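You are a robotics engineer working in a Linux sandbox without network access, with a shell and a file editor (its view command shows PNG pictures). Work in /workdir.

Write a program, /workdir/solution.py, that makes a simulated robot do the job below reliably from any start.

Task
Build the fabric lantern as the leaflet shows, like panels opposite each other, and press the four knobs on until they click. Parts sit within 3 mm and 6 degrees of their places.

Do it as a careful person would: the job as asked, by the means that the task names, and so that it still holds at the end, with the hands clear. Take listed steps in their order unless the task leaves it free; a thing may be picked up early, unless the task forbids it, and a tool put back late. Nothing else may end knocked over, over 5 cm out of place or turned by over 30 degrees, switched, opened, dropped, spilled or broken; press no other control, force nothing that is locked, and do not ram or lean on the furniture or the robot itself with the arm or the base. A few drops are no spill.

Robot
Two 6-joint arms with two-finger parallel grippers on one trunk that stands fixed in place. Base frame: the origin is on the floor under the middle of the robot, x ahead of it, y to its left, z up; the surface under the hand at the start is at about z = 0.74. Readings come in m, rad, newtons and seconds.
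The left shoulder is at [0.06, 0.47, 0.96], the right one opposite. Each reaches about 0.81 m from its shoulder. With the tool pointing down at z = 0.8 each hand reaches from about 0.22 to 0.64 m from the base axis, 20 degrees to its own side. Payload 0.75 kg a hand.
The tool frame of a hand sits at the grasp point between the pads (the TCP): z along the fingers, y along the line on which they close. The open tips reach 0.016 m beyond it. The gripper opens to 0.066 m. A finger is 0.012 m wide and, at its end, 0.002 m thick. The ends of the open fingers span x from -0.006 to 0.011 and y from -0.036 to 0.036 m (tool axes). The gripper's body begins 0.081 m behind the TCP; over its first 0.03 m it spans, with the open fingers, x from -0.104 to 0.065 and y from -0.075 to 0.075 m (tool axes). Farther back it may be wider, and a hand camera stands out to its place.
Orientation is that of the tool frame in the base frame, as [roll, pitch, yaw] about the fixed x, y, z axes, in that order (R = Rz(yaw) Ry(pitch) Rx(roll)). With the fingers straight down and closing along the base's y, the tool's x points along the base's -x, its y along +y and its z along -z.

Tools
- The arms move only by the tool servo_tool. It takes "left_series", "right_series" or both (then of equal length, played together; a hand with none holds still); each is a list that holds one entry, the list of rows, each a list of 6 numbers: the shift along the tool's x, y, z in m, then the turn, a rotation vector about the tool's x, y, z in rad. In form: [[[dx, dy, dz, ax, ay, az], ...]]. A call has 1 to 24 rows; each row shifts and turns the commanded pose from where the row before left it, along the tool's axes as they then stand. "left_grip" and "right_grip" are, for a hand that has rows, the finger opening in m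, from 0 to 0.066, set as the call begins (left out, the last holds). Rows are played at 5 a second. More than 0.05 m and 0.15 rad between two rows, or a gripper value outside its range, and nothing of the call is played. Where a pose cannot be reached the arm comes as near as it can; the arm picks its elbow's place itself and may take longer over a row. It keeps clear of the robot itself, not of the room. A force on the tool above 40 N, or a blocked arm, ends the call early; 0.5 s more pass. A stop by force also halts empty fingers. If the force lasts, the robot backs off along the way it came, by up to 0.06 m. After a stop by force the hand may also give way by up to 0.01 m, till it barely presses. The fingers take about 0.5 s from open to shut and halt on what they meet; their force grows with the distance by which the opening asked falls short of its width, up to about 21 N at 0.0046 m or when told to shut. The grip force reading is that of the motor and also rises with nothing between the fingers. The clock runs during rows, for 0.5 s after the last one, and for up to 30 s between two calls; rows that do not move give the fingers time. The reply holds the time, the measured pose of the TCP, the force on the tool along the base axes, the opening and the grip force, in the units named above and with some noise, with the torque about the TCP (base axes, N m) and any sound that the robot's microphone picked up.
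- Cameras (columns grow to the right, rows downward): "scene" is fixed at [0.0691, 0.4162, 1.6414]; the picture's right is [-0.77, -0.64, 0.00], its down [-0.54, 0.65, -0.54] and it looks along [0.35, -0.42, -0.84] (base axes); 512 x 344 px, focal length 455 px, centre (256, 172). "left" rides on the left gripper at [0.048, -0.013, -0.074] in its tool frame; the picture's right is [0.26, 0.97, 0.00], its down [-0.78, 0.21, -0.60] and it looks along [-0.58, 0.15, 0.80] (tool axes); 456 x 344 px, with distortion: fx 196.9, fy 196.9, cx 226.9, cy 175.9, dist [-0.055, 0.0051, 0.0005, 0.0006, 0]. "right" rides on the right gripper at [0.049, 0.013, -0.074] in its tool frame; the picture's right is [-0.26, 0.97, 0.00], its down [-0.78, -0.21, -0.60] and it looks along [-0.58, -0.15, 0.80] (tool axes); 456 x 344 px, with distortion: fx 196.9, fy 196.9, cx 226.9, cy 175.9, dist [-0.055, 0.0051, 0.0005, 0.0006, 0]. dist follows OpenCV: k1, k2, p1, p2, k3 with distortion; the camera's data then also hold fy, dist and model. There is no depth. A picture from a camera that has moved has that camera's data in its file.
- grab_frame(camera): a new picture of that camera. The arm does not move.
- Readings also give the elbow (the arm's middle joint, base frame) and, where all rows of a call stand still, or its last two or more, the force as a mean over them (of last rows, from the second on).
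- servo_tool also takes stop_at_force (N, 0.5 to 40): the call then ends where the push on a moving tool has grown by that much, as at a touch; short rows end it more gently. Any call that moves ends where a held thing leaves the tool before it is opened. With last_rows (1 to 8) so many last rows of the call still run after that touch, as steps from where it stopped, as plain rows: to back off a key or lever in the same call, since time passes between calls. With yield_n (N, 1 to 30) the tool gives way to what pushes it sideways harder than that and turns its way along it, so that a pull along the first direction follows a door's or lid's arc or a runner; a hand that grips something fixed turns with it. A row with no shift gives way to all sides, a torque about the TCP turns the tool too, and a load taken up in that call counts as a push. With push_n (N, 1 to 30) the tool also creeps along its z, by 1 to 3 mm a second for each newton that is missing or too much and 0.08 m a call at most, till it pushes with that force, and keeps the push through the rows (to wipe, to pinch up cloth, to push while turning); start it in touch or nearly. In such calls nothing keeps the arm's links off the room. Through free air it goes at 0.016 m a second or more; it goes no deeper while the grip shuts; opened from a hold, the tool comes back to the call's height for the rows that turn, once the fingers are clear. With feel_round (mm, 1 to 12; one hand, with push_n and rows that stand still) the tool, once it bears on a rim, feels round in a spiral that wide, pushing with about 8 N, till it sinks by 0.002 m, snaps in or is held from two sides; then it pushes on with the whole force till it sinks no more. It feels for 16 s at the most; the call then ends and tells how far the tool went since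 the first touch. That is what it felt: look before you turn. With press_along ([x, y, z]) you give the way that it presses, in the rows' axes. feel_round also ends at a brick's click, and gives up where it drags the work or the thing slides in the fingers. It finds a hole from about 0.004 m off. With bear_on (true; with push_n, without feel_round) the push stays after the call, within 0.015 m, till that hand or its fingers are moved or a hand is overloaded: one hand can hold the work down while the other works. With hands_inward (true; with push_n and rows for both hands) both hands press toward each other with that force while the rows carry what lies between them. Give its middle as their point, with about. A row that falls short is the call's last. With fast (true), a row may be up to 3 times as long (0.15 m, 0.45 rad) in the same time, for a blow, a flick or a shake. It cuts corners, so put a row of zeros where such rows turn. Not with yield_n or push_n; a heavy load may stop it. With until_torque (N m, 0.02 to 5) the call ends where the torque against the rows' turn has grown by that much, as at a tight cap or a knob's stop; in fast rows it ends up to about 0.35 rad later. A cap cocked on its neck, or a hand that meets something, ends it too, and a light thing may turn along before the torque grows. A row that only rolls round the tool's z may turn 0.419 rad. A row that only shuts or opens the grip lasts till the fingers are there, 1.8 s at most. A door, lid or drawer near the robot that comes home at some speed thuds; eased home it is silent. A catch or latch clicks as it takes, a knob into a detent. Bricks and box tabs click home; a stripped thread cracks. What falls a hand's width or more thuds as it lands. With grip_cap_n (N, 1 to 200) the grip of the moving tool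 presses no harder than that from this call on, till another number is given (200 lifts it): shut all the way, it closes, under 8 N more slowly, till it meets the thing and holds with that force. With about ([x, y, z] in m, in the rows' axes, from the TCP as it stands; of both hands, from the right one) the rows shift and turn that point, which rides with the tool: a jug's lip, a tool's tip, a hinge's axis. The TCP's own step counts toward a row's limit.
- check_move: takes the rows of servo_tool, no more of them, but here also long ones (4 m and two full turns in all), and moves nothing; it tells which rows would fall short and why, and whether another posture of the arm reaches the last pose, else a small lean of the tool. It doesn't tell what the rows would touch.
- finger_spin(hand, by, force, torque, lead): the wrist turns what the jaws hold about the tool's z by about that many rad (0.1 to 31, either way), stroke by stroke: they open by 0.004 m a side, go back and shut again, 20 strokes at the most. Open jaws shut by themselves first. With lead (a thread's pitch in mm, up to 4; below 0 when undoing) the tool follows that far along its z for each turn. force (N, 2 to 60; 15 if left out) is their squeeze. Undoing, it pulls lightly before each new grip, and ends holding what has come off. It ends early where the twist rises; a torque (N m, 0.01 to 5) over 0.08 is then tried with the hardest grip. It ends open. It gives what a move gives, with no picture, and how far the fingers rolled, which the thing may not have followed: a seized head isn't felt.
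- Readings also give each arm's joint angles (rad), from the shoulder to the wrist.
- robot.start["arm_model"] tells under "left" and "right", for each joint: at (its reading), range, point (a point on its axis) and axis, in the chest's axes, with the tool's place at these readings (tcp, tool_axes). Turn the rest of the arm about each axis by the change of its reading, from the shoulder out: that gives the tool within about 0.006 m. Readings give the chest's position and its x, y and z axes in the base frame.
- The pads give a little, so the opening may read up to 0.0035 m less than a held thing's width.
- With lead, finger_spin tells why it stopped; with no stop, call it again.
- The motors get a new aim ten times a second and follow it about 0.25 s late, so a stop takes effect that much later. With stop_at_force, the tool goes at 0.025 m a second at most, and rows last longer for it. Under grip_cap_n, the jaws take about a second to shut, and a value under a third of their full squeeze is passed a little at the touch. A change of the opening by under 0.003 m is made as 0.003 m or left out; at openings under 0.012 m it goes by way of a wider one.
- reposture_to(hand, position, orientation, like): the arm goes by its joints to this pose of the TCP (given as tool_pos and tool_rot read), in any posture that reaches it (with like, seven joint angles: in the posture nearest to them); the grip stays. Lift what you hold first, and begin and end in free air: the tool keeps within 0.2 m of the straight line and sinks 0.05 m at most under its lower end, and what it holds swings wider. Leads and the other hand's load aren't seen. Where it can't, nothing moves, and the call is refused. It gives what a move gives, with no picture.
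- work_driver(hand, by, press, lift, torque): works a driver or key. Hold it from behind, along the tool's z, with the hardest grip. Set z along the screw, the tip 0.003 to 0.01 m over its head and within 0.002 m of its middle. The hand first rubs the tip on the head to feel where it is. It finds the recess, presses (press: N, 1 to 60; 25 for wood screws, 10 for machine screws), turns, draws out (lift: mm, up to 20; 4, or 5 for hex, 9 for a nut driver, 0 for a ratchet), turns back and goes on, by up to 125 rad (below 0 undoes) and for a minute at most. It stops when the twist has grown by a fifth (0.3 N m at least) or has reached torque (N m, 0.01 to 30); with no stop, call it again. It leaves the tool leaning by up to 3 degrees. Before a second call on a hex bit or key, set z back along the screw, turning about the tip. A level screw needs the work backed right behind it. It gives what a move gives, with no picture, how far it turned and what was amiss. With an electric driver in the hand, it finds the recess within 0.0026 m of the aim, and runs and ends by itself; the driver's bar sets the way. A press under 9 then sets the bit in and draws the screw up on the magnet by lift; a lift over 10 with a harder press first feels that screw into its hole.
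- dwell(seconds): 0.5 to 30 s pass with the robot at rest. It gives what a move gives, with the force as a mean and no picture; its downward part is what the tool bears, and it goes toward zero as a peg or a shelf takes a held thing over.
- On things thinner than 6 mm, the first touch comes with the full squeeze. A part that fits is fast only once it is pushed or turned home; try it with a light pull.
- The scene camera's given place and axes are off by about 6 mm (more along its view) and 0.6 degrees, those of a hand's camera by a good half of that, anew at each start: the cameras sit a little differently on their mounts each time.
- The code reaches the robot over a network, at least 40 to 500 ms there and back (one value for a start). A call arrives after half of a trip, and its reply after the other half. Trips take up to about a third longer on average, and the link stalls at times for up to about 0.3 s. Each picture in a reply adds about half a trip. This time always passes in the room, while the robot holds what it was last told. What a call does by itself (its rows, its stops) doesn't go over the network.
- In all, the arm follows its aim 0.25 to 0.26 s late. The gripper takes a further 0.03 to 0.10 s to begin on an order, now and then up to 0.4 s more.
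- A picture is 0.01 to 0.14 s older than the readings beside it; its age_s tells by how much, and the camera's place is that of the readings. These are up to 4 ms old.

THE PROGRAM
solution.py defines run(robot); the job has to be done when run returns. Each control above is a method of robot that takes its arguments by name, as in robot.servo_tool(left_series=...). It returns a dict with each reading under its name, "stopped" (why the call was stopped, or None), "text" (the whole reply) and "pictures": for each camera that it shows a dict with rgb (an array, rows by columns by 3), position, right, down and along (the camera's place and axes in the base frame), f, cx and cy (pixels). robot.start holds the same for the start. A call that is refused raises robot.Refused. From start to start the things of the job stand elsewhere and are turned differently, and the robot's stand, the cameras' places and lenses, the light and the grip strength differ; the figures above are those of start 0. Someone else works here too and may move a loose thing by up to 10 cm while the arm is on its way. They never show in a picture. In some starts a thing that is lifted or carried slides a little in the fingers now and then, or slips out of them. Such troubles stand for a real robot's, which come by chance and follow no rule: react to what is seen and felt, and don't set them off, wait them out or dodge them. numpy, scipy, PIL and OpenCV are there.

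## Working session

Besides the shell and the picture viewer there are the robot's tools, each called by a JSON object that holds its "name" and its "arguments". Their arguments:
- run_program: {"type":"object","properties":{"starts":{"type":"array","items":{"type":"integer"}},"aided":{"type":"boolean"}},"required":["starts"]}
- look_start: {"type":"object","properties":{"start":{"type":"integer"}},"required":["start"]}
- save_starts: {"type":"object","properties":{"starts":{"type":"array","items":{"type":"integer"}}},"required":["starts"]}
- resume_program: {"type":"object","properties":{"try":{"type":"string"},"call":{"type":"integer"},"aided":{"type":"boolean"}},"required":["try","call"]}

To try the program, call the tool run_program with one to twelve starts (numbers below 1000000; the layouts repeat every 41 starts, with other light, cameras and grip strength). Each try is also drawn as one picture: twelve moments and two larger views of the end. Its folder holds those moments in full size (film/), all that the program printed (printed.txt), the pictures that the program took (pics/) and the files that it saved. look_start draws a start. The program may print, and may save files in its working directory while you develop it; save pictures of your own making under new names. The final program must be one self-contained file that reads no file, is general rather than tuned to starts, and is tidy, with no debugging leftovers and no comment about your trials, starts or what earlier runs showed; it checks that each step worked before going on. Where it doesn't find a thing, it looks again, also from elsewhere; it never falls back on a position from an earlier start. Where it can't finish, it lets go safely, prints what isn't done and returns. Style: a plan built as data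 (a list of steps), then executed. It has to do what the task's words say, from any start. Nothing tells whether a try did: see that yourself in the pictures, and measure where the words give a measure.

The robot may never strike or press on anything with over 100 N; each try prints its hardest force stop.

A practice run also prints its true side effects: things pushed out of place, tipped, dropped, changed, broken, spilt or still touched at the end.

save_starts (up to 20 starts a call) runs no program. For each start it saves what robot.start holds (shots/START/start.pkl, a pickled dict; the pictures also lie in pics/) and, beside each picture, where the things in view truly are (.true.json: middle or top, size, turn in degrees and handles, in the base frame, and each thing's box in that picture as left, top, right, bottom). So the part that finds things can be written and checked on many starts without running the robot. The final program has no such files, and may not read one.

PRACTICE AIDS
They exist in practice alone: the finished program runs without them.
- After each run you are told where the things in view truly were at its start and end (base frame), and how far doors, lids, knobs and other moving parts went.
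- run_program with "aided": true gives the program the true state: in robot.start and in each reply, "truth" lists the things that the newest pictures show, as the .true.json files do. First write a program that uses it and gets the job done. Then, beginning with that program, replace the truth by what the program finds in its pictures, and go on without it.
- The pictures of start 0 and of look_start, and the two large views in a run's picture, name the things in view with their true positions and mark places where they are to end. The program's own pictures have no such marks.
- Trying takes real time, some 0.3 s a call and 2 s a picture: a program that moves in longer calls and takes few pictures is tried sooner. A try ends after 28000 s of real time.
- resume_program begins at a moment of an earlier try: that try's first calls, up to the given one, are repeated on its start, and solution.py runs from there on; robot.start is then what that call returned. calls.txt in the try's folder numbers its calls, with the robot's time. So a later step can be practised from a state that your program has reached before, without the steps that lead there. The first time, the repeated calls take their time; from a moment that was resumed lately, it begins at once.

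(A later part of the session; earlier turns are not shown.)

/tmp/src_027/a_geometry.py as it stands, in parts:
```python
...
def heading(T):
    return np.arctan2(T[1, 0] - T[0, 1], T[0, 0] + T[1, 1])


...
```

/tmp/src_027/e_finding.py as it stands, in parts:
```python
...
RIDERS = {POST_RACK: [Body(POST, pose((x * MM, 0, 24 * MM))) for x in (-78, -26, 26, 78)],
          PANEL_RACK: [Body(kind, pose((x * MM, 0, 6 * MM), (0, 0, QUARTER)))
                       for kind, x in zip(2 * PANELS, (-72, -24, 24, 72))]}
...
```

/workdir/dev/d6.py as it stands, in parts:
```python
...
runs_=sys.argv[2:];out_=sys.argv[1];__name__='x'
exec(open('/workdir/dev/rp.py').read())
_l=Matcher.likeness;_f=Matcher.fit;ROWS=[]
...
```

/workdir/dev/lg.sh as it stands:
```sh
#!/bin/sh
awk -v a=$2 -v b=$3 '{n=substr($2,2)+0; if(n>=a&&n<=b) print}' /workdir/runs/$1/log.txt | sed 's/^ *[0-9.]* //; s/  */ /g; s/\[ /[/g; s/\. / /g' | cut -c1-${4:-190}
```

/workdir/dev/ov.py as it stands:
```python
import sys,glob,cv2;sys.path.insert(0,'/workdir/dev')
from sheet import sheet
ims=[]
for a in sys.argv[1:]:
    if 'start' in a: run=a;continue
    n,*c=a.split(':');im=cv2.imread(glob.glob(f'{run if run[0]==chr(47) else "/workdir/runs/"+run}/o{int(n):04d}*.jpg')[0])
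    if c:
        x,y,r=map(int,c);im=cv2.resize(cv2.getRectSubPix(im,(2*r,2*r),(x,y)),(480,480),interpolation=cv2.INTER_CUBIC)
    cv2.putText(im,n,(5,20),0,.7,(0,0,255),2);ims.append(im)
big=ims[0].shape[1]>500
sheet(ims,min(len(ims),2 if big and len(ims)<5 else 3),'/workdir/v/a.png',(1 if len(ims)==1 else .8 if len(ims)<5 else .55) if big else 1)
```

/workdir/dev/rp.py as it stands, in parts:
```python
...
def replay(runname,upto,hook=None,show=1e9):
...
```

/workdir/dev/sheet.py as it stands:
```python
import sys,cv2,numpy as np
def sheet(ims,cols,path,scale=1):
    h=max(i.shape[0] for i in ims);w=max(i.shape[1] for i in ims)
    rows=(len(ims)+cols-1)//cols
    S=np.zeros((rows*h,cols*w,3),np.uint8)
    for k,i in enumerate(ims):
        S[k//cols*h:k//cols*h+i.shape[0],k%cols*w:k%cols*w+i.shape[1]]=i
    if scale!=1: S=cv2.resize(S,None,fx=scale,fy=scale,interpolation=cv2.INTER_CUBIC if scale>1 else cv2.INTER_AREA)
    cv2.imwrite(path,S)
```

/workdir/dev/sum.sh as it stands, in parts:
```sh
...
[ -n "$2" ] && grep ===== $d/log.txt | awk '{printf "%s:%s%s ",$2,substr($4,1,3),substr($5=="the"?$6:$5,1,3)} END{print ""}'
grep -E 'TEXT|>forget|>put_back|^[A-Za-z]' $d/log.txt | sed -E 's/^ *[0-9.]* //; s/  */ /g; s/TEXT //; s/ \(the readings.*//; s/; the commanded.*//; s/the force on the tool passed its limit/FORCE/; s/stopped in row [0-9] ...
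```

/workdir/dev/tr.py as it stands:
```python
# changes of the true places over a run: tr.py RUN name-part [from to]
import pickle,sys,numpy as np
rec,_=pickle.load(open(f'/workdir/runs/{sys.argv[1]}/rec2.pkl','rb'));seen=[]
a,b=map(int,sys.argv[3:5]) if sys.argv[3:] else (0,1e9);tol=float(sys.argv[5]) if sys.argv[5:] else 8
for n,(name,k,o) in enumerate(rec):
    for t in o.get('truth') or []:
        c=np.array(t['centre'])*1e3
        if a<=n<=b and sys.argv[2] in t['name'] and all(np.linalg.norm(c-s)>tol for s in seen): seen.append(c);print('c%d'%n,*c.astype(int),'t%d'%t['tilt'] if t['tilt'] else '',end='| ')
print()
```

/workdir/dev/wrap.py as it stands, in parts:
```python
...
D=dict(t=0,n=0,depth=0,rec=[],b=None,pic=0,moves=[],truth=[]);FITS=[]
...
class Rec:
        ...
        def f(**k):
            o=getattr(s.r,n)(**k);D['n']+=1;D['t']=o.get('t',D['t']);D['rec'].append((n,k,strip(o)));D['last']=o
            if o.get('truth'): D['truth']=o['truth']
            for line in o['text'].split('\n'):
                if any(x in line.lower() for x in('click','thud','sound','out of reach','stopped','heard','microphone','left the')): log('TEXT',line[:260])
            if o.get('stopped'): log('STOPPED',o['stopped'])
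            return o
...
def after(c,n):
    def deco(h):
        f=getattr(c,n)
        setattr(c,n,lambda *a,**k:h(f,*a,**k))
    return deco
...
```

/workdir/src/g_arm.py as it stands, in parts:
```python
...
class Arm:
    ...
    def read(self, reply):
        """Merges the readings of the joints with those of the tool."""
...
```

```bash
cd /workdir; python dev/tr.py 028_start11 knob | tr '|' '\n' | awk '{n=substr($1,2)+0} n<100 || (n>485&&n<520) || (n>714&&n<775)' | tr '\n' '|' | cut -c1-1500; echo; dev/lg.sh 028_start11 714 728 130; python dev/ov.py 028_start11 752 753
```

```text
c0 330 86 749 | c0 559 -112 749 | c0 369 362 749 | c0 266 -115 749 | c49 271 -116 790 t1| c50 316 -411 779 t1| c52 314 -410 754 t1| c63 330 86 791 | c64 290 165 779 | c66 289 166 759 t1| c68 309 121 751 t90| c494 413 536 793 t87| c496 318 42 947 t87| c501 318 43 936 t87| c722 289 385 792 t180| c723 228 -5 947 t179| c728 228 -5 932 t179| |

c714 move l 1 [323 41.1 968.4] F [-1.1 2 -5.3] open 40.0 
c714 ===== set knob 4 on its pin
c714 >fit knob[-50 -50 176.5]
c714 >seize knob[293 392 749.] left cost 2.4 lean 0 goal [235 -4 916.]
c715 move l 1 [323.1 41 968.8] F [-1.8 2 -4.6] open 40.0 
c716 move l 13 [293.3 392.5 790.9] F [6 -3.7 -2.9] open 40.0 
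c717 look l RK:90 kno:49/87
c718 move l 3 [295 387.8 791.4] F [-5.3 2.3 1 ] open 40.0 
c719 look l RK:87 kno:94
c720 move l 10 [295 387 749.4] F [2.4 -0.3 3.3] open 40.0 
c721 move l 1 [294.4 386.9 748.7] F [1 1.6 3.5] open 20.6 
c722 move l 6 [296.4 386.4 791.7] F [-0.1 -0.2 -4.1] open 20.6 
c722 >carry_over left 0.0205
c723 move l 18 [234.2 -4.7 948.2] F [-4 9.6 -1.1] open 20.5 
c723 >insert knob[234 -5 949.] base[302 -26 752.] 
c723 >post_watcher left False
c725 move r 25 [369.5 -88.6 956 ] F [-12 -6.7 1.1] open 40.0 
c726 look r OFF [-0.6 -1.4 25.2 -3 -5.1 3.1] pos!:74 top:78 red:91 pos:82 cre!:90 pos:100 pos:100 kno!:53 kno!:42 kno:88 *kno:77/7
c727 look l OFF [-0.8 0 25.3 0.6 -5.6 4.3] top:88 pos:92 red:87 pos:80 bas!:61/67 RK:91 RK:99 *kno:81 kno:91 kno!:71
c727 again OFF [-0.8 0 25.3 1.2 -5.3 4.4] *kno:77/77 *kno:83
c728 move l 7 [234.1 -4.8 933 ] F [4.6 -9.8 11.1] open 20.4 OFF [-1.1 1 10.7 -4 3.2 2.7]
```

View /workdir/v/a.png

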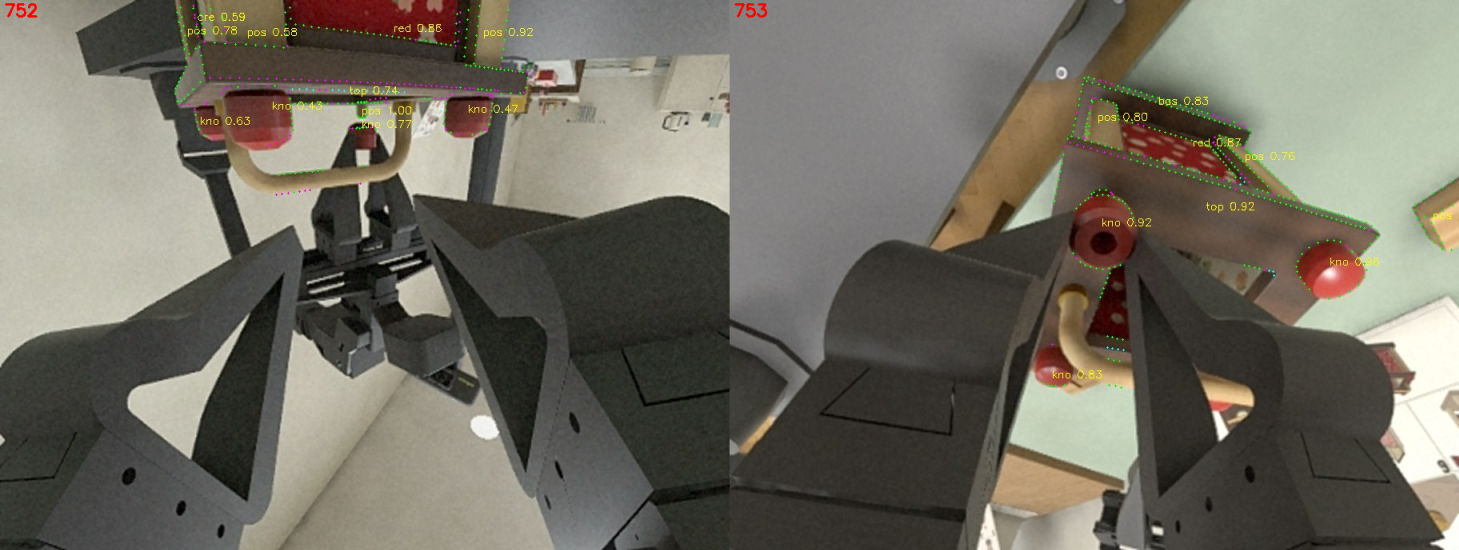

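```bash
cd /workdir && dev/lg.sh 028_start11 57 78 140 | grep -v '>scan'; grep -E 'FOUND|>forget|>seize|>put_back' runs/028_start11/log.txt | grep -E 'knob|top' | sed 's/  */ /g' | cut -c1-100 | head -24; cat dev/tr.py
```

```text
c57 move l 1 [169.2 371.9 969.9] F [3.2 -0.5 0.1] open 40.0 
c58 move l 15 [333.3 86.3 791.7] F [-6.3 8.8 1.4] open 40.0 
c59 look l top!:6/8 RK!:100 bas!:68/85 RK:100 red!:75/88 kno:94 cup:93 kno:95
c60 move l 11 [336.1 85.1 749.3] F [1.7 -2 3.1] open 40.0 
c61 move l 8 [335.8 86.4 749.4] F [1.8 -1.5 3.5] open 40.0 
c62 move l 1 [334.9 86.1 749.2] F [0.7 -0.3 2.2] open 20.9 
c63 move l 6 [334.1 86.1 790.7] F [-0.3 0.8 -5 ] open 20.9 
c63 >carry_over left 0.03
c64 move l 5 [294.3 165.1 779 ] F [4.9 -8.1 -3.8] open 20.9 
c65 look l top!:7/14 RK!:100 bas!:70/79 RK:85 *kno:95 cup:87 kno:95
c66 move l 6 [293.6 166.7 758.5] F [-2.5 2.1 12.8] open 20.9 
c67 move l 4 [296 162.6 754 ] F [-4.9 2.6 15.9] open 21.0 
c67 >let_go left 
c68 move l 1 [295.1 162.2 751.9] F [-1.8 -1.1 11.1] open 39.5 
c69 move l 6 [294.9 162.8 793.2] F [-1.8 0.9 -5.5] open 40.0 
c70 >forget knob[296 162 749.]
c70 FOUND knob[314 117 749.] tilt 0
c70 look l top!:5/11 bas!:69/74 RK:100 red:90 kno!:9/8 cup:98 kno:90
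c70 >survey 
c71 move l 18 [293 275.5 948.8] F [6.4 -4.8 -0.1] open 40.0 
c72 look l top!:16/19 kno!:100 kno:78/78
c73 move l 18 [325.7 323 880 ] F [1.2 -1.4 3.2] open 40.0 
c74 >forget top frame[384 225 768.]
c74 FOUND top frame[326 251 768.] tilt 0
c74 look l top!:5/13 RK:69/71 pos!:78/83 bas:87 RK:94 red!:68/74 kno:100 cup:90 kno:86
c75 move l 12 [292.2 66 947.1] F [-5.6 10.7 -3.2] open 40.0 
c76 look l top:95 RK:95 bas:90 RK:94 red:82 pos:82 pos:79/79 pos:71/73 kno:61/61 kno:100
c77 move l 8 [522.4 201.8 977.9] F [-12.4 6.1 -3.9] open 40.0 
c78 look l pos:86 pos:77/76 pos:70/71 RK:99 pos:82 top:86 bas:98 kno:100
 0.0 c0 FOUND top frame[374. 224. 768.] tilt 0
 0.0 c0 FOUND knob[368. 363. 749.] tilt 0
 0.0 c0 FOUND knob[343. 87. 749.] tilt 0
 0.0 c0 FOUND knob[ 278. -122. 749.] tilt 0
 0.0 c0 FOUND knob[ 571. -110. 749.] tilt 0
 98.2 c43 >seize knob[ 271. -115. 749.] right cost 5.0 lean 8 goal [ 320. -410. 740.]
 132.2 c56 >seize knob[335. 86. 749.] left cost 6.5 lean 0 goal [295. 165. 740.]
 160.9 c70 >forget knob[296. 162. 749.]
 160.9 c70 FOUND knob[314. 117. 749.] tilt 0
 171.4 c74 >forget top frame[384. 225. 768.]
 171.4 c74 FOUND top frame[326. 251. 768.] tilt 0
 344.6 c162 >seize knob[314. 117. 749.] left cost 6.7 lean 0 goal [420. 540. 740.]
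 770.2 c390 >seize top frame[328. 253. 768.] left cost 0.8 lean 6 goal [301. -27. 904.]
 831.7 c419 >seize knob[ 319. -411. 749.] right cost 2.3 lean 0 goal [368. -49. 916.]
 894.0 c450 >seize knob[ 566. -112. 749.] right cost 3.3 lean 16 goal [279. -94. 916.]
 956.5 c485 >seize knob[419. 540. 749.] left cost 2.0 lean 0 goal [324. 41. 916.]
1234.8 c669 >put_back knob[322. 41. 938.]
1252.2 c678 >seize knob[375. 363. 749.] left cost 2.2 lean 0 goal [325. 40. 916.]
1321.7 c714 >seize knob[293. 392. 749.] left cost 2.4 lean 0 goal [235. -4. 916.]
1647.1 c952 >put_back knob[234. -4. 937.]
1661.4 c960 >seize knob[396. 216. 749.] left cost 2.2 lean 0 goal [235. -3. 916.]
1981.5 c1189 >put_back knob[233. -3. 940.]
1995.4 c1197 >seize knob[394. 215. 749.] left cost 2.2 lean 0 goal [235. -4. 916.]
2289.6 c1410 >put_back knob[234. -3. 941.]
# changes of the true places over a run: tr.py RUN name-part [from to]
import pickle,sys,numpy as np
rec,_=pickle.load(open(f'/workdir/runs/{sys.argv[1]}/rec2.pkl','rb'));seen=[]
a,b=map(int,sys.argv[3:5]) if sys.argv[3:] else (0,1e9);tol=float(sys.argv[5]) if sys.argv[5:] else 8
for n,(name,k,o) in enumerate(rec):
    for t in o.get('truth') or []:
        c=np.array(t['centre'])*1e3
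        if a<=n<=b and sys.argv[2] in t['name'] and all(np.linalg.norm(c-s)>tol for s in seen): seen.append(c);print('c%d'%n,*c.astype(int),'t%d'%t['tilt'] if t['tilt'] else '',end='| ')
print()
```

```bash
cd /workdir && cat src/e_finding.py && sed -n 1,125p src/d_frames.py
```

```text
# ---------------------------------------------------------------------------------------- finding things

KIT = {TOP: 1, BASE: 1, POST_RACK: 1, PANEL_RACK: 1, CUP: 1, CANDLE: 1, KNOB: 4}
RIDERS = {POST_RACK: [Body(POST, pose((x * MM, 0, 24 * MM))) for x in (-78, -26, 26, 78)],
          PANEL_RACK: [Body(kind, pose((x * MM, 0, 6 * MM), (0, 0, QUARTER)))
                       for kind, x in zip(2 * PANELS, (-72, -24, 24, 72))]}
AREA = np.array([[0.17, -0.66], [0.70, 0.56]])
GRID = np.array([[(x, y, TABLE) for y in np.arange(*AREA[:, 1], 0.025)] for x in np.arange(*AREA[:, 0], 0.025)])
CELLS = GRID.reshape(-1, 3)
BRINK = np.array([[(x, y, TABLE) for y in np.arange(-0.25, 0.15, 0.025)] for x in np.arange(0.2, 0.34, 0.004)])


class Template:
    """A resting shape in rough: groups of points of one material each, and a ring of table around them."""

    def __init__(self, kind, rest):
        self.kind, self.rest = kind, rest
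        steps = np.linspace(-1, 1, 40) * (kind.radius + 0.012)
        spots = np.array(list(itertools.product(steps, steps, [0]))) + apply(rest, kind.middle) * [1, 1, 0]
        near, _, material, _, rough = cast([Body(kind, up(-50) @ rest)], spots - [0, 0, 50])
        inner = spots[near > 0] + np.outer(50 - 50 / near[near > 0], [0, 0, 1])
        groups = [(m, inner[material[near > 0] == m]) for m in set(material[(near > 0) & ~rough])]
        for rider in {rider for rider, _ in RIDERS.get(kind, ())}:
            groups.append((rider.solids[-1].material, [T[:3, 3] + [0, 0, z * MM] for z in range(70, 130, 5)
                                                       for other, T in RIDERS[kind] if other is rider]))
        distance = cdist(spots[:, :2], inner[:, :2])
        ring = np.flatnonzero(abs(distance.min(1) - 0.006 - 0.04 * kind.radius) < 0.002 + 0.02 * kind.radius)
        ring = RANDOM.choice(ring, 24, replace=False)
        raised = spots[ring] + inner[distance[ring].argmin(1)] * [0, 0, 1]
        self.points = np.vstack([spots[ring], raised, *(RANDOM.choice(points, 24) for _, points in groups)])
        self.materials = np.repeat([GREEN, GREEN, *(m for m, _ in groups)], 24)

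    @staticmethod
    def placed(points, places):
        """Points of the shape when it lies at places, each given as x, y and yaw."""
        turned = (points[..., 0] + 1j * points[..., 1]) * np.exp(1j * places[..., 2])
        return np.stack(np.broadcast_arrays(turned.real + places[..., 0], turned.imag + places[..., 1],
                                            points[..., 2] + TABLE), -1)

    def score(self, picture, camera, free, places):
        pixels = picture.project(np.float32(apply(inv(camera), self.placed(self.points, places[:, None]))))
        cue, bare = picture.cue(self.materials, pixels), sample(picture.cues[GREEN], pixels)
        cue = np.where(self.materials == GREEN, cue, 0.1 + 0.7 * cue + 0.2 * (1 - bare))
        cue = np.where(picture.shows(pixels) & (sample(free, pixels) > 0), cue, 0.35).reshape(len(places), -1, 24)
        ring, groups = cue[:, :2].max(1).mean(1), cue[:, 2:].mean(2)
        inside = np.all((places[:, :2] > AREA[0]) & (places[:, :2] < AREA[1]), 1)
        return inside * ring**0.4 * groups.prod(1) ** (0.6 / groups.shape[1])

    def guesses(self, picture, camera, free, most):
        """Poses on the table at which the shape covers free pixels of its colour, the best first."""
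        material = self.kind.solids[0].material
        near_table = cv2.dilate(np.uint8(picture.cues[GREEN] > 0.6), np.ones((21, 21)))
        pixels = np.argwhere((picture.cues[material] > 0.6) & free & near_table)[:, ::-1]
        if len(pixels) < 12:
            return
        rays = picture.rays(RANDOM.choice(pixels, 2000)) @ camera[:3, :3].T
        places = np.outer(RANDOM.uniform(-np.pi, np.pi, 2000), [0, 0, 1])
        anchors = self.placed(RANDOM.choice(self.points[self.materials == material], 2000), places) - camera[:3, 3]
        places[:, :2] = (rays * (anchors[:, 2:] / np.minimum(rays[:, 2:], -1e-3)) - anchors)[:, :2]
        scores = self.score(picture, camera, free, places)
        for _ in range(most):
            if scores.max() < 0.4:
                return
            place = places[scores.argmax()]
            scores[norm((places - place)[:, :2], axis=1) < 0.025] = 0
            for width in (0.2, 0.15, 0.1, 0.06, 0.03):
                tries = place + width * RANDOM.normal(size=(100, 3)) * [self.kind.radius, self.kind.radius, 1]
                tries[0] = place
                results = self.score(picture, camera, free, tries)
                place = tries[results > results.max() - 0.01].mean(0)
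            if results.max() > 0.52:
                yield on_table(*place) @ self.rest


def groove_clues(picture, camera, bodies, T):
    """For each side of a post: +1 where a dark groove shows, -1 where the side is plain, else 0."""
    strips = MM * np.array([[9.2, y, z] for z in range(15, 136, 8) for y in np.linspace(-6, 6, 9)])
    clues = np.zeros(4)
    for side in range(4):
        pixels, shows = in_view(picture, camera, bodies, apply(T @ turn_z(side * QUARTER), strips))
        pixels = pixels.reshape(-1, 9, 2)[shows.reshape(-1, 9).all(1)]
        if len(pixels) > 4:
            across = unit(pixels[-1, 4] - pixels[0, 4])[::-1] * [1, -1]
            if abs((pixels[:, -1] - pixels[:, 0]) @ across).mean() > 5.5:
                light = sample(picture.cues[LIGHT], pixels).mean(0)
                clues[side] = np.sign(min(light[:3].max(), light[6:].max()) - light[3:6].min() - 0.13)
    return clues


def fabric_clue(picture, camera, bodies, T):
    """Up to +1 where a panel's fabric shows red, down to -1 where it shows cream."""
    spots = MM * np.array(list(itertools.product(range(-24, 25, 12), (-1, 1), range(30, 115, 14))))
    pixels, shows = in_view(picture, camera, bodies, apply(T, spots))
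    if shows.sum() < 10 or cv2.contourArea(cv2.convexHull(np.float32(pixels[shows]))) < 150:
        return 0
    return (sample(picture.cues[RED], pixels[shows]) - sample(picture.cues[CREAM], pixels[shows])).mean()

# ------------------------------------------------------------------------------------- model of the scene

def spread(across, height, lean, yaw):
    """Standard deviations of a pose from lengths in mm and angles in rad."""
    return np.array([across * MM, across * MM, height * MM, lean, lean, yaw])


class Frame:
    """A pose relative to a parent frame, with its share of the filter's state."""

    def __init__(self, world, parent, local, deviation):
        self.world, self.parent, self.local = world, parent, local
        self.slot = world.allot(self, deviation)

    @property
    def pose(self):
        return self.parent.pose @ self.local if self.parent else self.local

    def own_motion(self):
        return np.eye(6)

    def motion(self):
        """The frame's twist in the robot's base frame for each entry of the state."""
        J = self.parent.motion() if self.parent else np.zeros((6, len(self.world.covariance)))
        J[:, self.slot] = adjoint(self.pose) @ self.own_motion()
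        return J

    def correct(self, change):
        self.local = self.local @ nudge(change)

    def rides_on(self, frame):
        return self is frame or (self.parent is not None and self.parent.rides_on(frame))

    def loosen(self, deviation, about=None):
        """Admits that the frame may have moved; the deviations hold in the world pose `about`."""
        A = np.diag(deviation) if about is None else adjoint(inv(self.pose) @ about) * deviation
        self.world.covariance[self.slot, self.slot] += A @ A.T

    def attach(self, parent, deviation, local=None, about=None):
        """Makes the frame ride on a new parent, where it is now or at the given local pose."""
        if local is None:
            local = inv(parent.pose) @ self.pose if parent else self.pose
        self.parent, self.local = parent, local
        self.world.fade(self, 0)
        self.loosen(deviation, about)


class Thing(Frame):
    def __init__(self, world, kind, parent, local, deviation):
        super().__init__(world, parent, local, deviation)
        self.kind, self.seen, self.sightings, self.misses = kind, -1, 0, 0
        self.clues, self.identified = np.zeros(4), kind not in (POST, *PANELS)
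        self.seat = None

    @property
    def middle(self):
        return apply(self.pose, self.kind.middle)

    @property
    def body(self):
        return Body(self.kind, self.pose)

    @property
    def holder(self):
        return next((arm for arm in self.world.arms if arm.hand is self.parent), None)

    def rename_sides(self, turn):
        """Turns the frame within the thing, which stays where it is, and so does what rides on it."""
        A, P = adjoint(inv(turn)), self.world.covariance
        self.local = self.local @ turn
        P[self.slot] = A @ P[self.slot]
        P[:, self.slot] = P[:, self.slot] @ A.T
        for rider in self.world.things:
            if rider.parent is self:
                rider.local = inv(turn) @ rider.local

    def play(self, shift, turn):
        """Deviations for a move within the support, and the pose in which they hold."""
        if self.holder:
            return np.array([shift * MM, 0.05 * shift * MM, shift * MM, 0.2 * turn, 2 * turn, 0.2 * turn]), self.parent.pose @ GRIP_POINT
        if self.parent:
            return spread(shift, shift, turn, turn * (self.kind.folds > 0)), self.pose @ pose(self.kind.middle)
        return spread(shift, 0, 0, turn * (self.kind.folds > 0 or tilt(self.pose) > 0.5)), pose(self.middle)


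Outline = namedtuple("Outline", "points directions materials weights share")
Match = namedtuple("Match", "pose information quality colour count share surprise")


def cast(bodies, rays):
    """What rays from the origin meet first: its nearness, body, material, normal and roughness."""
    count = len(rays)
    near, owner, material = np.zeros(count), np.full(count, -1), np.full(count, GREEN)
    normal, rough = np.zeros((count, 3)), np.zeros(count, bool)
    directions = unit(rays)
    for number, (kind, T) in enumerate(bodies):
        eye = inv(T)[:3, 3]
        for solid in kind.solids:
            middle = apply(T, solid.middle)
            tangent = middle @ middle - solid.radius**2
            some = np.flatnonzero(directions @ middle > (np.sqrt(tangent) if tangent > 0 else -1))
            if len(some):
                nearness, normals = solid.hit(eye, rays[some] @ T[:3, :3])
                first = nearness > near[some]
                some = some[first]
                near[some], normal[some] = nearness[first], normals[first] @ T[:3, :3].T
                owner[some], material[some], rough[some] = number, solid.material, solid.rough
    return near, owner, material, normal, rough


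def in_view(picture, camera, bodies, points):
    """The pixels of points for a camera pose, and whether each of them shows."""
    back = inv(camera)
    points = apply(back, points)
    pixels = picture.project(points)
    shows = picture.shows(pixels, 8) & (points[:, 2] > 0.02)
    shows[shows] = cast([Body(kind, back @ T) for kind, T in bodies], points[shows])[0] < 1.001
    return pixels, shows


def best_draw(score, slopes, start, widest, finest):
    """The draw from a standard normal distribution with the best score(draws, width), in ever narrower rounds.

    The slopes tell how far a draw moves the points of an outline; widths are such moves in pixels.
```

```bash
cd /workdir && sed -n 125,285p src/d_frames.py; sed -n 1,12p src/b_shapes.py
```

```text
    The slopes tell how far a draw moves the points of an outline; widths are such moves in pixels.
    """
    best, width = start[None], min(norm(slopes) / np.sqrt(len(slopes)) * 2, widest)
    for number in itertools.count():
        narrow = np.linalg.inv((4 if number else 0.5) * np.eye(6) + slopes.T @ slopes * 2 / len(slopes) / width**2)
        steps = RANDOM.normal(size=(250 if number else 600, 6)) @ np.linalg.cholesky(narrow).T
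        draws = np.vstack([np.zeros(6), best, RANDOM.choice(best, len(steps)) + steps])
        width /= 2
        best = draws[np.argsort(-score(draws, width))[:10]]
        if width < finest:
            return best[0]


def edge_score(sure, slopes, start, draws, width):
    """The log odds of draws, from how sure an edge is at each of the STEPS across each point of an outline."""
    kernel = np.exp(-0.5 * ((STEPS[:, None] - STEPS) / max(width, 0.6)) ** 2)
    table = np.pad((sure**3 @ kernel**3) ** (1 / 3), ((0, 0), (1, 1)))
    steps = (2 * ((draws - start) @ slopes.T - STEPS[0]) + 1.5).clip(0, len(STEPS) + 1).astype(int)
    return 2 * table[np.arange(len(table)), steps].sum(1) - 0.5 * (draws**2).sum(1)


def best_jump(score, draw, slopes, weights, misses, sure):
    """Improves a draw by jumps that bring one point onto an edge and move the others as little as can be."""
    ways = slopes @ np.linalg.inv(np.eye(6) + slopes.T * weights @ slopes)
    point, step = np.nonzero(sure > 0.5)
    ways, start = (ways / ((ways * slopes).sum(1, keepdims=True) + 1e-9))[point], draw
    for _ in range(4):
        draws = np.vstack([draw, draw + ways * (misses[point, step] - slopes[point] @ (draw - start))[:, None]])
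        draw = draws[score(draws, 0.9).argmax()]
    return draw


class Matcher:
    """Fits one shape to a picture. All poses are in the camera's frame; others are the bodies around it."""

    def __init__(self, picture, kind, others, riders=()):
        self.picture, self.kind, self.others, self.riders = picture, kind, others, riders

    def bodies(self, X):
        return [Body(self.kind, X), *(Body(kind, X @ T) for kind, T in self.riders), *self.others]

    def place(self, X, points, directions):
        """The pixels of edge points and the normals of the edges there."""
        pixels = self.picture.project(apply(X, points))
        along = unit(self.picture.project(apply(X, points + 1e-5 * directions)) - pixels)
        return pixels, along[:, ::-1] * [1, -1]

    def outline(self, X):
        """Points on those edges that should show; their material lies against the normal.

        The points of one edge share their errors, so they weigh the less the more they are.
        """
        eye = inv(X)[:3, 3]
        ends = np.vstack([solid.edges_from(eye) for solid in self.kind.solids if not solid.rough])
        sights = unit(ends - eye)
        length = norm(sights[:, 1] - sights[:, 0], axis=1) * self.picture.focal
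        counts = np.where(length > 0.7, np.maximum(length / 3, 1), 0).astype(int)
        if not counts.any():
            return None
        shares = np.concatenate([(np.arange(n) + 0.5) / n for n in counts if n])
        starts, spans = np.repeat(ends[:, 0], counts, 0), np.repeat(ends[:, 1] - ends[:, 0], counts, 0)
        points, directions = starts + shares[:, None] * spans, unit(spans)
        unhidden = cast([Body(self.kind, X)], apply(X, points))[0] < 1.002
        pixels, normals = self.place(X, points, directions)
        keep = unhidden & self.picture.shows(pixels) & (apply(X, points)[:, 2] > 0.02)
        if keep.sum() < 6:
            return None
        edge = np.repeat(range(len(counts)), counts)
        points, directions, pixels, normals, edge = (each[keep] for each in (points, directions, pixels, normals, edge))
        probes = np.vstack([pixels + k * normals for k in (-2, -0.5, 0.5, 2)])
        near, owner, material, facing, rough = (
            a.reshape(4, len(points), *a.shape[1:]) for a in cast(self.bodies(X), self.picture.rays(probes)))
        depth = apply(X, points)[:, 2]
        clear = ~((owner > 0) & (near * (depth - 0.008) > 1)).any(0)
        even = (material[0] == material[1]) & (material[2] == material[3]) & ~rough.any(0)
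        border, lit = material[1] != material[2], facing.any(2)
        rim = ~border & (lit[1] != lit[2])
        bends = norm(np.diff(facing, axis=0), axis=2)
        crease = (bends[1] > 0.9) & (bends[0] + bends[2] < 0.9)
        flip = np.where(rim, lit[2], owner[1] != 0)
        materials = np.select([border & flip, border, rim], [material[2], material[1], LIGHT], CREASE)
        directions[flip] *= -1
        keep = clear & even & (border | crease) & (owner[1:3] == 0).any(0)
        if keep.sum() < 6:
            return None
        weights = np.where(border, 1, 0.5) / (1 + np.bincount(edge, keep)[edge] / 8)
        return Outline(points[keep], directions[keep], materials[keep], weights[keep], clear.sum() / unhidden.sum())

    def slopes(self, X, points, normals):
        """How far each point moves along its normal, in pixels, for each twist of the shape."""
        moved = np.array([apply(X @ nudge(step), points) for step in np.vstack([np.zeros(6), 1e-6 * np.eye(6)])])
        pixels = self.picture.project(moved)
        return ((pixels[1:] - pixels[0]) * normals).sum(2).T * 1e6

    def search_by_colour(self, X, outline, root):
        """The draw that lays the outline on its material; root turns draws into twists."""
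        some = RANDOM.permutation(len(outline.points))[:100]
        points, directions, materials, weights = (each[some] for each in outline[:4])
        _, normals = self.place(X, points, directions)

        def score(draws, width):
            twists = draws @ root.T
            moved = points + twists[:, None, :3] + np.cross(twists[:, None, 3:], points)
            pixels = self.picture.project(np.float32(apply(X, moved)))
            falls = [self.picture.cue(materials, pixels - k * normals) - self.picture.cue(materials, pixels + k * normals)
                     for k in (1.5, np.clip(width / 2, 3, 8))]
            return np.clip(falls, -0.2, 0.8).mean(0) @ weights / weights.sum() - 0.004 * (draws**2).sum(1)
        return best_draw(score, self.slopes(X, points, normals) @ root, np.zeros(6), np.inf, 1)

    def fit(self, X, covariance, searches=1):
        """The best match near the pose X, or None where too little of the shape can be seen."""
        outline = self.outline(X)
        if outline is None:
            return None
        root, draws = np.linalg.cholesky(covariance + 1e-12 * np.eye(6)), [np.zeros(6)]
        if ((self.slopes(X, outline.points, self.place(X, *outline[:2])[1]) @ root) ** 2).sum(1).mean() > 2.5**2:
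            draws = draws[:searches - 1] + [self.search_by_colour(X, outline, root) for _ in range(searches)]
        return max((self.refine(X, root, draw, outline) for draw in draws),
                   key=lambda match: 4 * outline.weights.sum() * match.quality - match.surprise)

    def refine(self, X, root, draw, outline):
        """The match that lays the outline on the edges near a draw."""
        drawn_at = X
        for first in (True, False):
            start, Y = draw, X @ nudge(root @ draw)
            if abs(self.place(Y, *outline[:2])[0] - self.place(drawn_at, *outline[:2])[0]).max() > 2:
                outline, drawn_at = self.outline(Y) or outline, Y
            pixels, normals = self.place(Y, *outline[:2])
            offsets, sure, fall = self.picture.edges_across(pixels, normals, outline.materials)
            slopes = self.slopes(Y, outline.points, normals)
            J, noise = slopes @ root, np.hypot(0.4, 0.3 * MM * self.picture.focal / apply(Y, outline.points)[:, 2])
            score = functools.partial(edge_score, sure * outline.weights[:, None], J, start)
            if first:
                draw = best_draw(score, J, start, 3, 0.5)
            draw = best_jump(score, draw, J, outline.weights / noise**2, offsets - (J @ (draw - start))[:, None], sure)
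            for scale in (2, 1.5, 1.2, 1.2):
                misses = (offsets - (J @ (draw - start))[:, None]) / noise[:, None]
                trust = sure / (1 + (misses / scale / 1.3) ** 2) ** 2
                best = np.arange(len(J)), trust.argmax(1)
                weight = outline.weights * trust[best] / noise**2
                draw = np.linalg.solve(np.eye(6) + J.T * weight @ J, J.T @ (weight * (offsets[best] + J @ start)))
        found = outline.weights * (2 * sure[best]).clip(0, 1) * (abs(misses[best]) < 2) / outline.weights.sum()
        self.last = outline, found
        colour = found[fall[best] > 0.15].sum() / (1.001 - np.average(outline.materials == CREASE, weights=outline.weights))
        return Match(X @ nudge(root @ draw), slopes.T * weight @ slopes, found.sum(), colour,
                     outline.weights.sum(), outline.share, draw @ draw)

    def likeness(self, X):
        """How well the colours agree: within the outline, around it, and within it if the shape were gone."""
        pixels = self.picture.project(apply(X, self.kind.points))
        pixels = RANDOM.uniform(*np.clip([pixels.min(0) - 6, pixels.max(0) + 6], 0, self.picture.size - 1), (600, 2))
        rays = self.picture.rays(pixels)
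        _, owner, material, _, rough = cast(self.bodies(X), rays)
        there, gone = self.picture.cue(material, pixels), self.picture.cue(cast(self.others, rays)[2], pixels)
        within = (owner == 0) & ~rough
        return [cue[part].sum() / max(part.sum(), 1) for cue, part in ((there, within), (there, owner < 0), (gone, within))]

# ------------------------------------------------------------------------------------------------ shapes

GREEN, BLACK, WALNUT, PALE, RED, BRASS, WHITE, CREAM, LIGHT, CREASE = range(10)
TENON, SOCKET, BASE_TOP, POST_LENGTH, PIN, PLATE, HANDLE = 16, 50, 24, 140, 19, 8, 50


def box(x, y, low, high, at=(0, 0), bevel=0):
    """The corners of a box with half widths x and y."""
    corners = np.array(list(itertools.product((-1, 1), repeat=3)))
    half = np.array([x, y, (high - low) / 2])
    cuts = bevel * (1 - np.eye(3)) if bevel else [0]
```

```bash
cd /workdir && grep -E '>seize|>put_back|^lay' runs/028_start0/log.txt | head -34 | sed 's/  */ /g; s/^ *[0-9.]* //' | cut -c1-90 | tr '\n' '|' | cut -c1-1500; echo; echo; grep -E 'FOUND|>forget|^find' runs/028_start19/log.txt | sed 's/  */ /g' | head -14 | tr '\n' '|'; echo; grep -E '>seize  post|>set_aside  post' runs/028_start21/log.txt runs/028_start8/log.txt | sed 's/  */ /g;s/runs.028_//;s/log.txt//' | cut -c1-110; cat dev/rp.py
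```

```text
c38 >seize cup[337. 49. 750.] right cost 3.7 lean 10 goal [ 570. -410. 740.]|c57 >seize base[ 306. -105. 752.] right cost 0.6 lean 0 goal [290. -70. 740.]|c65 >put_back base[301. -80. 749.]|c70 >seize base[301. -80. 752.] right cost 0.1 lean 0 goal [290. -70. 740.]|c76 >put_back base[301. -79. 752.]|c81 >seize base[302. -79. 752.] right cost 0.1 lean 0 goal [290. -70. 740.]|c87 >put_back base[301. -79. 752.]|c92 >seize base[302. -79. 752.] right cost 0.1 lean 0 goal [290. -70. 740.]|c98 >put_back base[301. -79. 752.]|c103 >seize base[301. -79. 752.] right cost 0.1 lean 0 goal [290. -70. 740.]|c110 >put_back base[301. -79. 752.]|c115 >seize base[301. -79. 752.] right cost 0.1 lean 0 goal [290. -70. 740.]|c121 >put_back base[301. -79. 752.]|c126 >seize base[301. -79. 752.] right cost 0.1 lean 0 goal [290. -70. 740.]|c132 >put_back base[301. -79. 752.]|c138 >seize base[301. -79. 752.] right cost 0.1 lean 0 goal [290. -70. 740.]|c144 >put_back base[301. -79. 752.]|c149 >seize base[301. -79. 752.] right cost 0.1 lean 0 goal [290. -70. 740.]|c157 >put_back base[301. -79. 752.]|c162 >seize base[301. -79. 752.] right cost 0.1 lean 0 goal [290. -70. 740.]|c168 >put_back base[301. -78. 752.]|c173 >seize base[301. -79. 752.] right cost 0.1 lean 0 goal [290. -70. 740.]|c180 >put_back base[301. -79. 752.]|lay the base between the arms: the base did not come to its place|c185 >seize base[300. -79. 752.] right cost 0.3 lean 0 goal [290. -70. 740.]|c192 >put_back base[300. -79. 752.]|c197 >s


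 0.0 c0 FOUND top frame[438. 184. 768.] tilt 0| 0.0 c0 FOUND base[439. -98. 752.] tilt 0| 0.0 c0 FOUND candle[ 445. -249. 770.] tilt 0| 0.0 c0 FOUND knob[299. 96. 749.] tilt 0| 0.0 c0 FOUND knob[377. 31. 749.] tilt 0| 0.0 c0 FOUND knob[509. 39. 749.] tilt 0| 0.0 c0 FOUND cup[ 288. -276. 750.] tilt 0| 0.0 c0 FOUND knob[564. -56. 749.] tilt 0| 54.3 c27 FOUND post rack[580. 212. 752.] tilt 0|find all parts: no post rack was found| 63.0 c29 FOUND panel rack[ 558. -344. 752.] tilt 0| 567.7 c276 >forget knob[301. 93. 749.]| 567.7 c276 FOUND knob[316. 150. 749.] tilt 0|
start21/: 369.1 c153 >seize post[587. 63. 835.] left cost 4.0 lean 35 goal [ 283. -139. 764.]
start21/: 438.6 c186 >seize post[594. 168. 835.] left cost 2.9 lean 30 goal [ 375. -101. 764.]
start21/: 537.5 c234 >seize post[591. 115. 835.] left cost 2.9 lean 25 goal [245. -46. 764.]
start21/: 603.0 c263 >set_aside post[584. 11. 835.] post[-50. 50. 24.]
start21/: 603.0 c263 >seize post[584. 11. 835.] left cost 7.5 lean 45 goal [586. 63. 764.]
start21/: 740.8 c338 >seize post[588. 64. 836.] left cost 7.3 lean 35 goal [338. -8. 764.]
start8/: 346.4 c159 >seize post[488. 245. 835.] left cost 2.7 lean 25 goal [ 274. -138. 764.]
start8/: 403.2 c187 >seize post[496. 297. 835.] left cost 1.5 lean 25 goal [ 367. -101. 764.]
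start8/: 529.5 c255 >seize post[481. 194. 835.] left cost 0.8 lean 0 goal [238. -44. 764.]
start8/: 587.8 c282 >seize post[474. 142. 836.] left cost 0.3 lean 5 goal [331. -8. 764.]
# replay of a recorded run through the current filter code:  rp.py RUN upto [show_from] ; keeps overlays in /tmp/rp/
import glob
for _f in sorted(glob.glob('/workdir/src/*.py')): exec(compile(open(_f).read(),_f,'exec'))
exec(open('/workdir/dev/wrap.py').read())
import re,json
NM={'lantern base':BASE,'brass candle cup':CUP,'battery candle':CANDLE,'grooved post':POST,'red lantern panel':RED_PANEL,'cream lantern panel':CREAM_PANEL,'lantern top frame':TOP,'red knob':KNOB,'post block':POST_RACK,'panel block':PANEL_RACK}
def true_of(th,T):
    c=[np.array(t['centre']) for t in T if NM.get(t['name']) is th.kind]
    c=min(c,key=lambda p:norm(p-th.middle)) if c else None
    return c if c is not None and norm(c-th.middle)<.035 else None
def replay(runname,upto,hook=None,show=1e9):
    global log
    d='/workdir/runs/%s/'%runname;rec=pickle.load(open(d+'rec2.pkl','rb'))[0];os.makedirs('/tmp/rp/'+runname,exist_ok=True);os.chdir('/tmp/rp/'+runname)
    ev={}
    for l in open(d+'log.txt'):
        if m:=re.match(r' *\S+ c(\d+) +(>.*|=====.*)',l): ev.setdefault(int(m[1]),[]).append(m[2])
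    pics={h:[p for p in sorted(glob.glob(d+'pics/*_%s.png'%h),key=lambda p:int(p.split('/')[-1].split('_')[0]))][1:] for h in('left','right')}
    log=lambda *a:D['n']>=show and print('c%d'%D['n'],*a)
    class R: start=rec[0][2]
    Arm.take_command=lambda a:None;D['n']=0;D['quiet']=1;D.pop('ins',0);b=Builder(R);w=b.world;A={a.name:a for a in b.arms};carry=None;seat=None;slide=2;done=None;last=None
    for n,(name,k,o) in enumerate(rec[:upto+1]):
        D['n']=n;D['quiet']=n<show
        if name=='grab_frame':
            a=A[k['camera']];p=dict(o['pictures'][a.name]);p['rgb']=cv2.imread(pics[a.name].pop(0))[...,::-1].copy()
            for x in b.arms:
                if x.held and last!='grab_frame':
                    Arm.look=lambda a:None;b.look_at_load(x,slide);slide=.1
                    if 'ins' in D: D['ins'][1].loosen(*D['ins'][1].play(.2,.002))
            if hook: hook(b,a,n,p,o,0)
            a.see(p)
            if hook: hook(b,a,n,p,o,1)
        elif n:
            for a in b.arms:
                a.read(o);g=k.get(a.name+'_grip')
                if g==0 and carry and a.opening>.002:
                    th=carry;G=inv(th.pose)@a.hand.pose
                    b.take_hold(Carry(0,th,a,min((T for c,T in HANDLING[th.kind].grasps),key=lambda T:norm(twist_of(inv(T)@G)*[9,9,9,1,1,1])),None));slide=2
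                elif g and a.held:
                    th=a.held
                    if 'ins' in D: th.attach(D['ins'][1],spread(1,1.5,.015,.02*(th.kind.folds>0)));done=D['ins'];done[1].loosen(*done[1].play(.5,.005));a.held=None
                    else: th.attach(None,spread(.1,.1,.001,0),on_table(*th.pose[:2,3],heading(th.pose)));a.held=None;th.loosen(*th.play(3,.04))
                if a.held and 'ins' in D and (inv(D['ins'][1].pose@D['ins'][2])@a.held.pose)[2,3]<(HANDLING[a.held.kind].entry+2)*MM: slide=1
        last=name
        for e in ev.get(n,[]):
            if e.startswith('====='):
                if done: done[0].attach(done[1],spread(.3,.15,.003,.025*(done[0].kind is POST)+.004),done[2]);done[0].seat=seat;done=None
                D.pop('ins',0);st=next(s for s in ALL if s.text==e[6:].strip());seat=st.arguments[0] if st.arguments else None
                if 'the cup into' in e:
                    B=w.all(BASE)[0];B.rename_sides(turn_z(QUARTER*round((-1.17-heading(B.pose))/QUARTER)))
            if m:=re.match(r'>seize +([a-z ]+)\[(.*?)\]',e): carry=min([t for t in w.things if t.kind.name==m[1]],key=lambda t:norm(t.middle*1e3-np.array(m[2].split(),float)),default=None)
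            if e.startswith('>insert'):
                th=next(a.held for a in b.arms if a.held);B=w.all(BASE)[0]
                D['ins']=th,B,min(turnings(th.kind,seat.local),key=lambda T:norm(twist_of(inv(B.pose@T)@th.pose)[3:]))
    return b
if __name__=='__main__':
    E={}
    def hook(b,a,n,p,o,post):
        h=[x.held for x in b.arms if x.held]
        if post and h and 'ins' in D:
            t,tb=true_of(h[0],o['truth']),true_of(D['ins'][1],o['truth'])
            q=[x for x in D['q'] if x[0]=='*']
            if t is not None and tb is not None: E.setdefault(h[0],[]).append((n,a.held is h[0],(h[0].middle-D['ins'][1].middle-t+tb)*1e3,q[0].split(':')[1]+'!'*('!' in q[0]) if q else '-'))
    t=time.time();b=replay(sys.argv[1],int(sys.argv[2]),hook,int(sys.argv[3]) if sys.argv[3:] else 1e9)
    for th,L in E.items():
        X=np.array([x[2] for x in L]);print(sys.argv[1][-7:],th.kind.name[:4],'c%d'%L[0][0],'n',len(L),'err',X[1:].mean(0),'max',abs(X[1:]).max(0),'own',*[x[3] for x in L if x[1]][:3],'watch',*[x[3] for x in L if not x[1]][:3])
    print('%.0f s'%(time.time()-t))
```

```bash
cd /workdir && cat > dev/q17.py <<'E'
__name__='x'
exec(open('/workdir/dev/rp.py').read())
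L=[]
@after(Matcher,'likeness')
def _(f,s,X): r=f(s,X);L.append(r);return r
@after(World,'admit')
def _(f,s,arm,p,kind,T):
    L.clear();n=len(FITS);r=f(s,arm,p,kind,T)
    if kind in RIDERS:
        m=FITS[-1][1] if len(FITS)>n else None
        print('c%d'%D['n'],kind.name[:3],(T[:2,3]*1e3).round(),'%.0f'%(np.degrees(heading(T))%180),m and 'col %.2f sh %.2f'%(m.colour,m.share),*['%.2f'%x for l in L for x in l[:2]],'OK'*r,end=' | ')
    return r
replay(sys.argv[1],int(sys.argv[2]))
E
OMP_NUM_THREADS=1 python dev/q17.py 028_start19 29; echo; for d in runs/02[78]_*; do grep 'FOUND.*rack' $d/log.txt | awk '{printf "%s ",$2}'; echo -n '|'; done; python dev/ov.py 028_start19 8 14
```

```text
c0 pos [579. 216.] 94 col 0.81 sh 0.75  | c0 pos [584. 142.] 7 col 0.13 sh 0.77  | c0 pos [597. 196.] 20 col 0.14 sh 0.80  | c0 pan [582. 155.] 99 col 0.21 sh 0.81  | c0 pan [602. 144.] 164 col 0.03 sh 0.70  | c0 pan [570. 202.] 93 col 0.37 sh 0.54  | c0 pos [ 224. -409.] 85 col 0.59 sh 0.59  | c0 pos [ 232. -248.] 78 col 0.65 sh 0.36  | c0 pos [ 230. -348.] 84 col 0.64 sh 0.54  | c0 pan [ 528. -286.] 34 col 0.01 sh 0.69  | c0 pan [ 557. -248.] 65 col 0.01 sh 0.84  | c0 pan [ 528. -285.] 37 col 0.00 sh 0.68  | c4 pos [578. 181.] 162 col 0.25 sh 0.68  | c4 pos [581. 185.] 156 col 0.13 sh 0.73  | c4 pos [623. 165.] 154 col 0.27 sh 0.65  | c4 pan [586. 163.] 100 col 0.96 sh 0.40  | c4 pan [578. 219.] 90 col 0.58 sh 0.51  | c4 pan [607. 155.] 143 col 0.28 sh 0.58  | c6 pos [ 220. -314.] 87 col 0.30 sh 0.84  | c6 pos [ 221. -368.] 87 col 0.34 sh 0.94  | c6 pos [ 221. -335.] 90 col 0.26 sh 0.95  | c6 pan [ 511. -285.] 21 col 0.56 sh 0.52  | c6 pan [ 502. -281.] 26 col 0.54 sh 0.52  | c6 pan [ 531. -282.] 41 col 0.00 sh 0.56  | c8 pos [ 516. -414.] 9 col 0.14 sh 0.61  | c8 pos [ 553. -410.] 15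 col 0.06 sh 0.76  | c8 pos [ 594. -658.] 25 col 0.01 sh 0.79  | c8 pan [ 545. -398.] 123 col 0.02 sh 0.75  | c8 pan [ 525. -407.] 74 col 0.01 sh 0.76  | c8 pan [ 525. -407.] 74 col 0.01 sh 0.75  | c10 pos [573. 217.] 86 col 0.84 sh 0.80  | c10 pos [541. 298.] 97 col 0.20 sh 0.64  | c10 pos [571. 213.] 91 col 0.86 sh 0.80 0.86 0.92 OK | c12 pan [ 537. -432.] 109 col 0.00 sh 0.70  | c12 pan [ 509. -399.] 165 col 0.19 sh 0.66  | c12 pan [ 538. -431.] 108 col 0.00 sh 0.66  | c14 pan [ 553. -250.] 119 col 0.00 sh 0.36  | c14 pan [ 549. -278.] 27 col 0.00 sh 0.36  | c14 pan [ 580. -308.] 130 col 0.17 sh 0.33  | c18 pan [185. -24.] 90 col 1.00 sh 0.17  | c20 pan [ 529. -409.] 162 col 0.00 sh 0.36  | c20 pan [ 555. -418.] 164 col 0.00 sh 0.38  | c20 pan [ 521. -402.] 163 col 0.00 sh 0.46  | c24 pan [ 555. -349.] 98 col 0.96 sh 0.79 0.83 0.94 OK | 
c0 c0 |c0 c12 |c0 c45 |c0 c0 |c6 c10 |c0 c8 |c6 c12 |c0 c8 |c0 c0 |c0 c0 |c0 c0 |c0 c8 |c0 c8 |c0 c0 |c0 c8 |c4 c10 |c27 c29 |c0 c14 |c0 c0 |c0 c4 |c0 c4 |c0 c16 |
```

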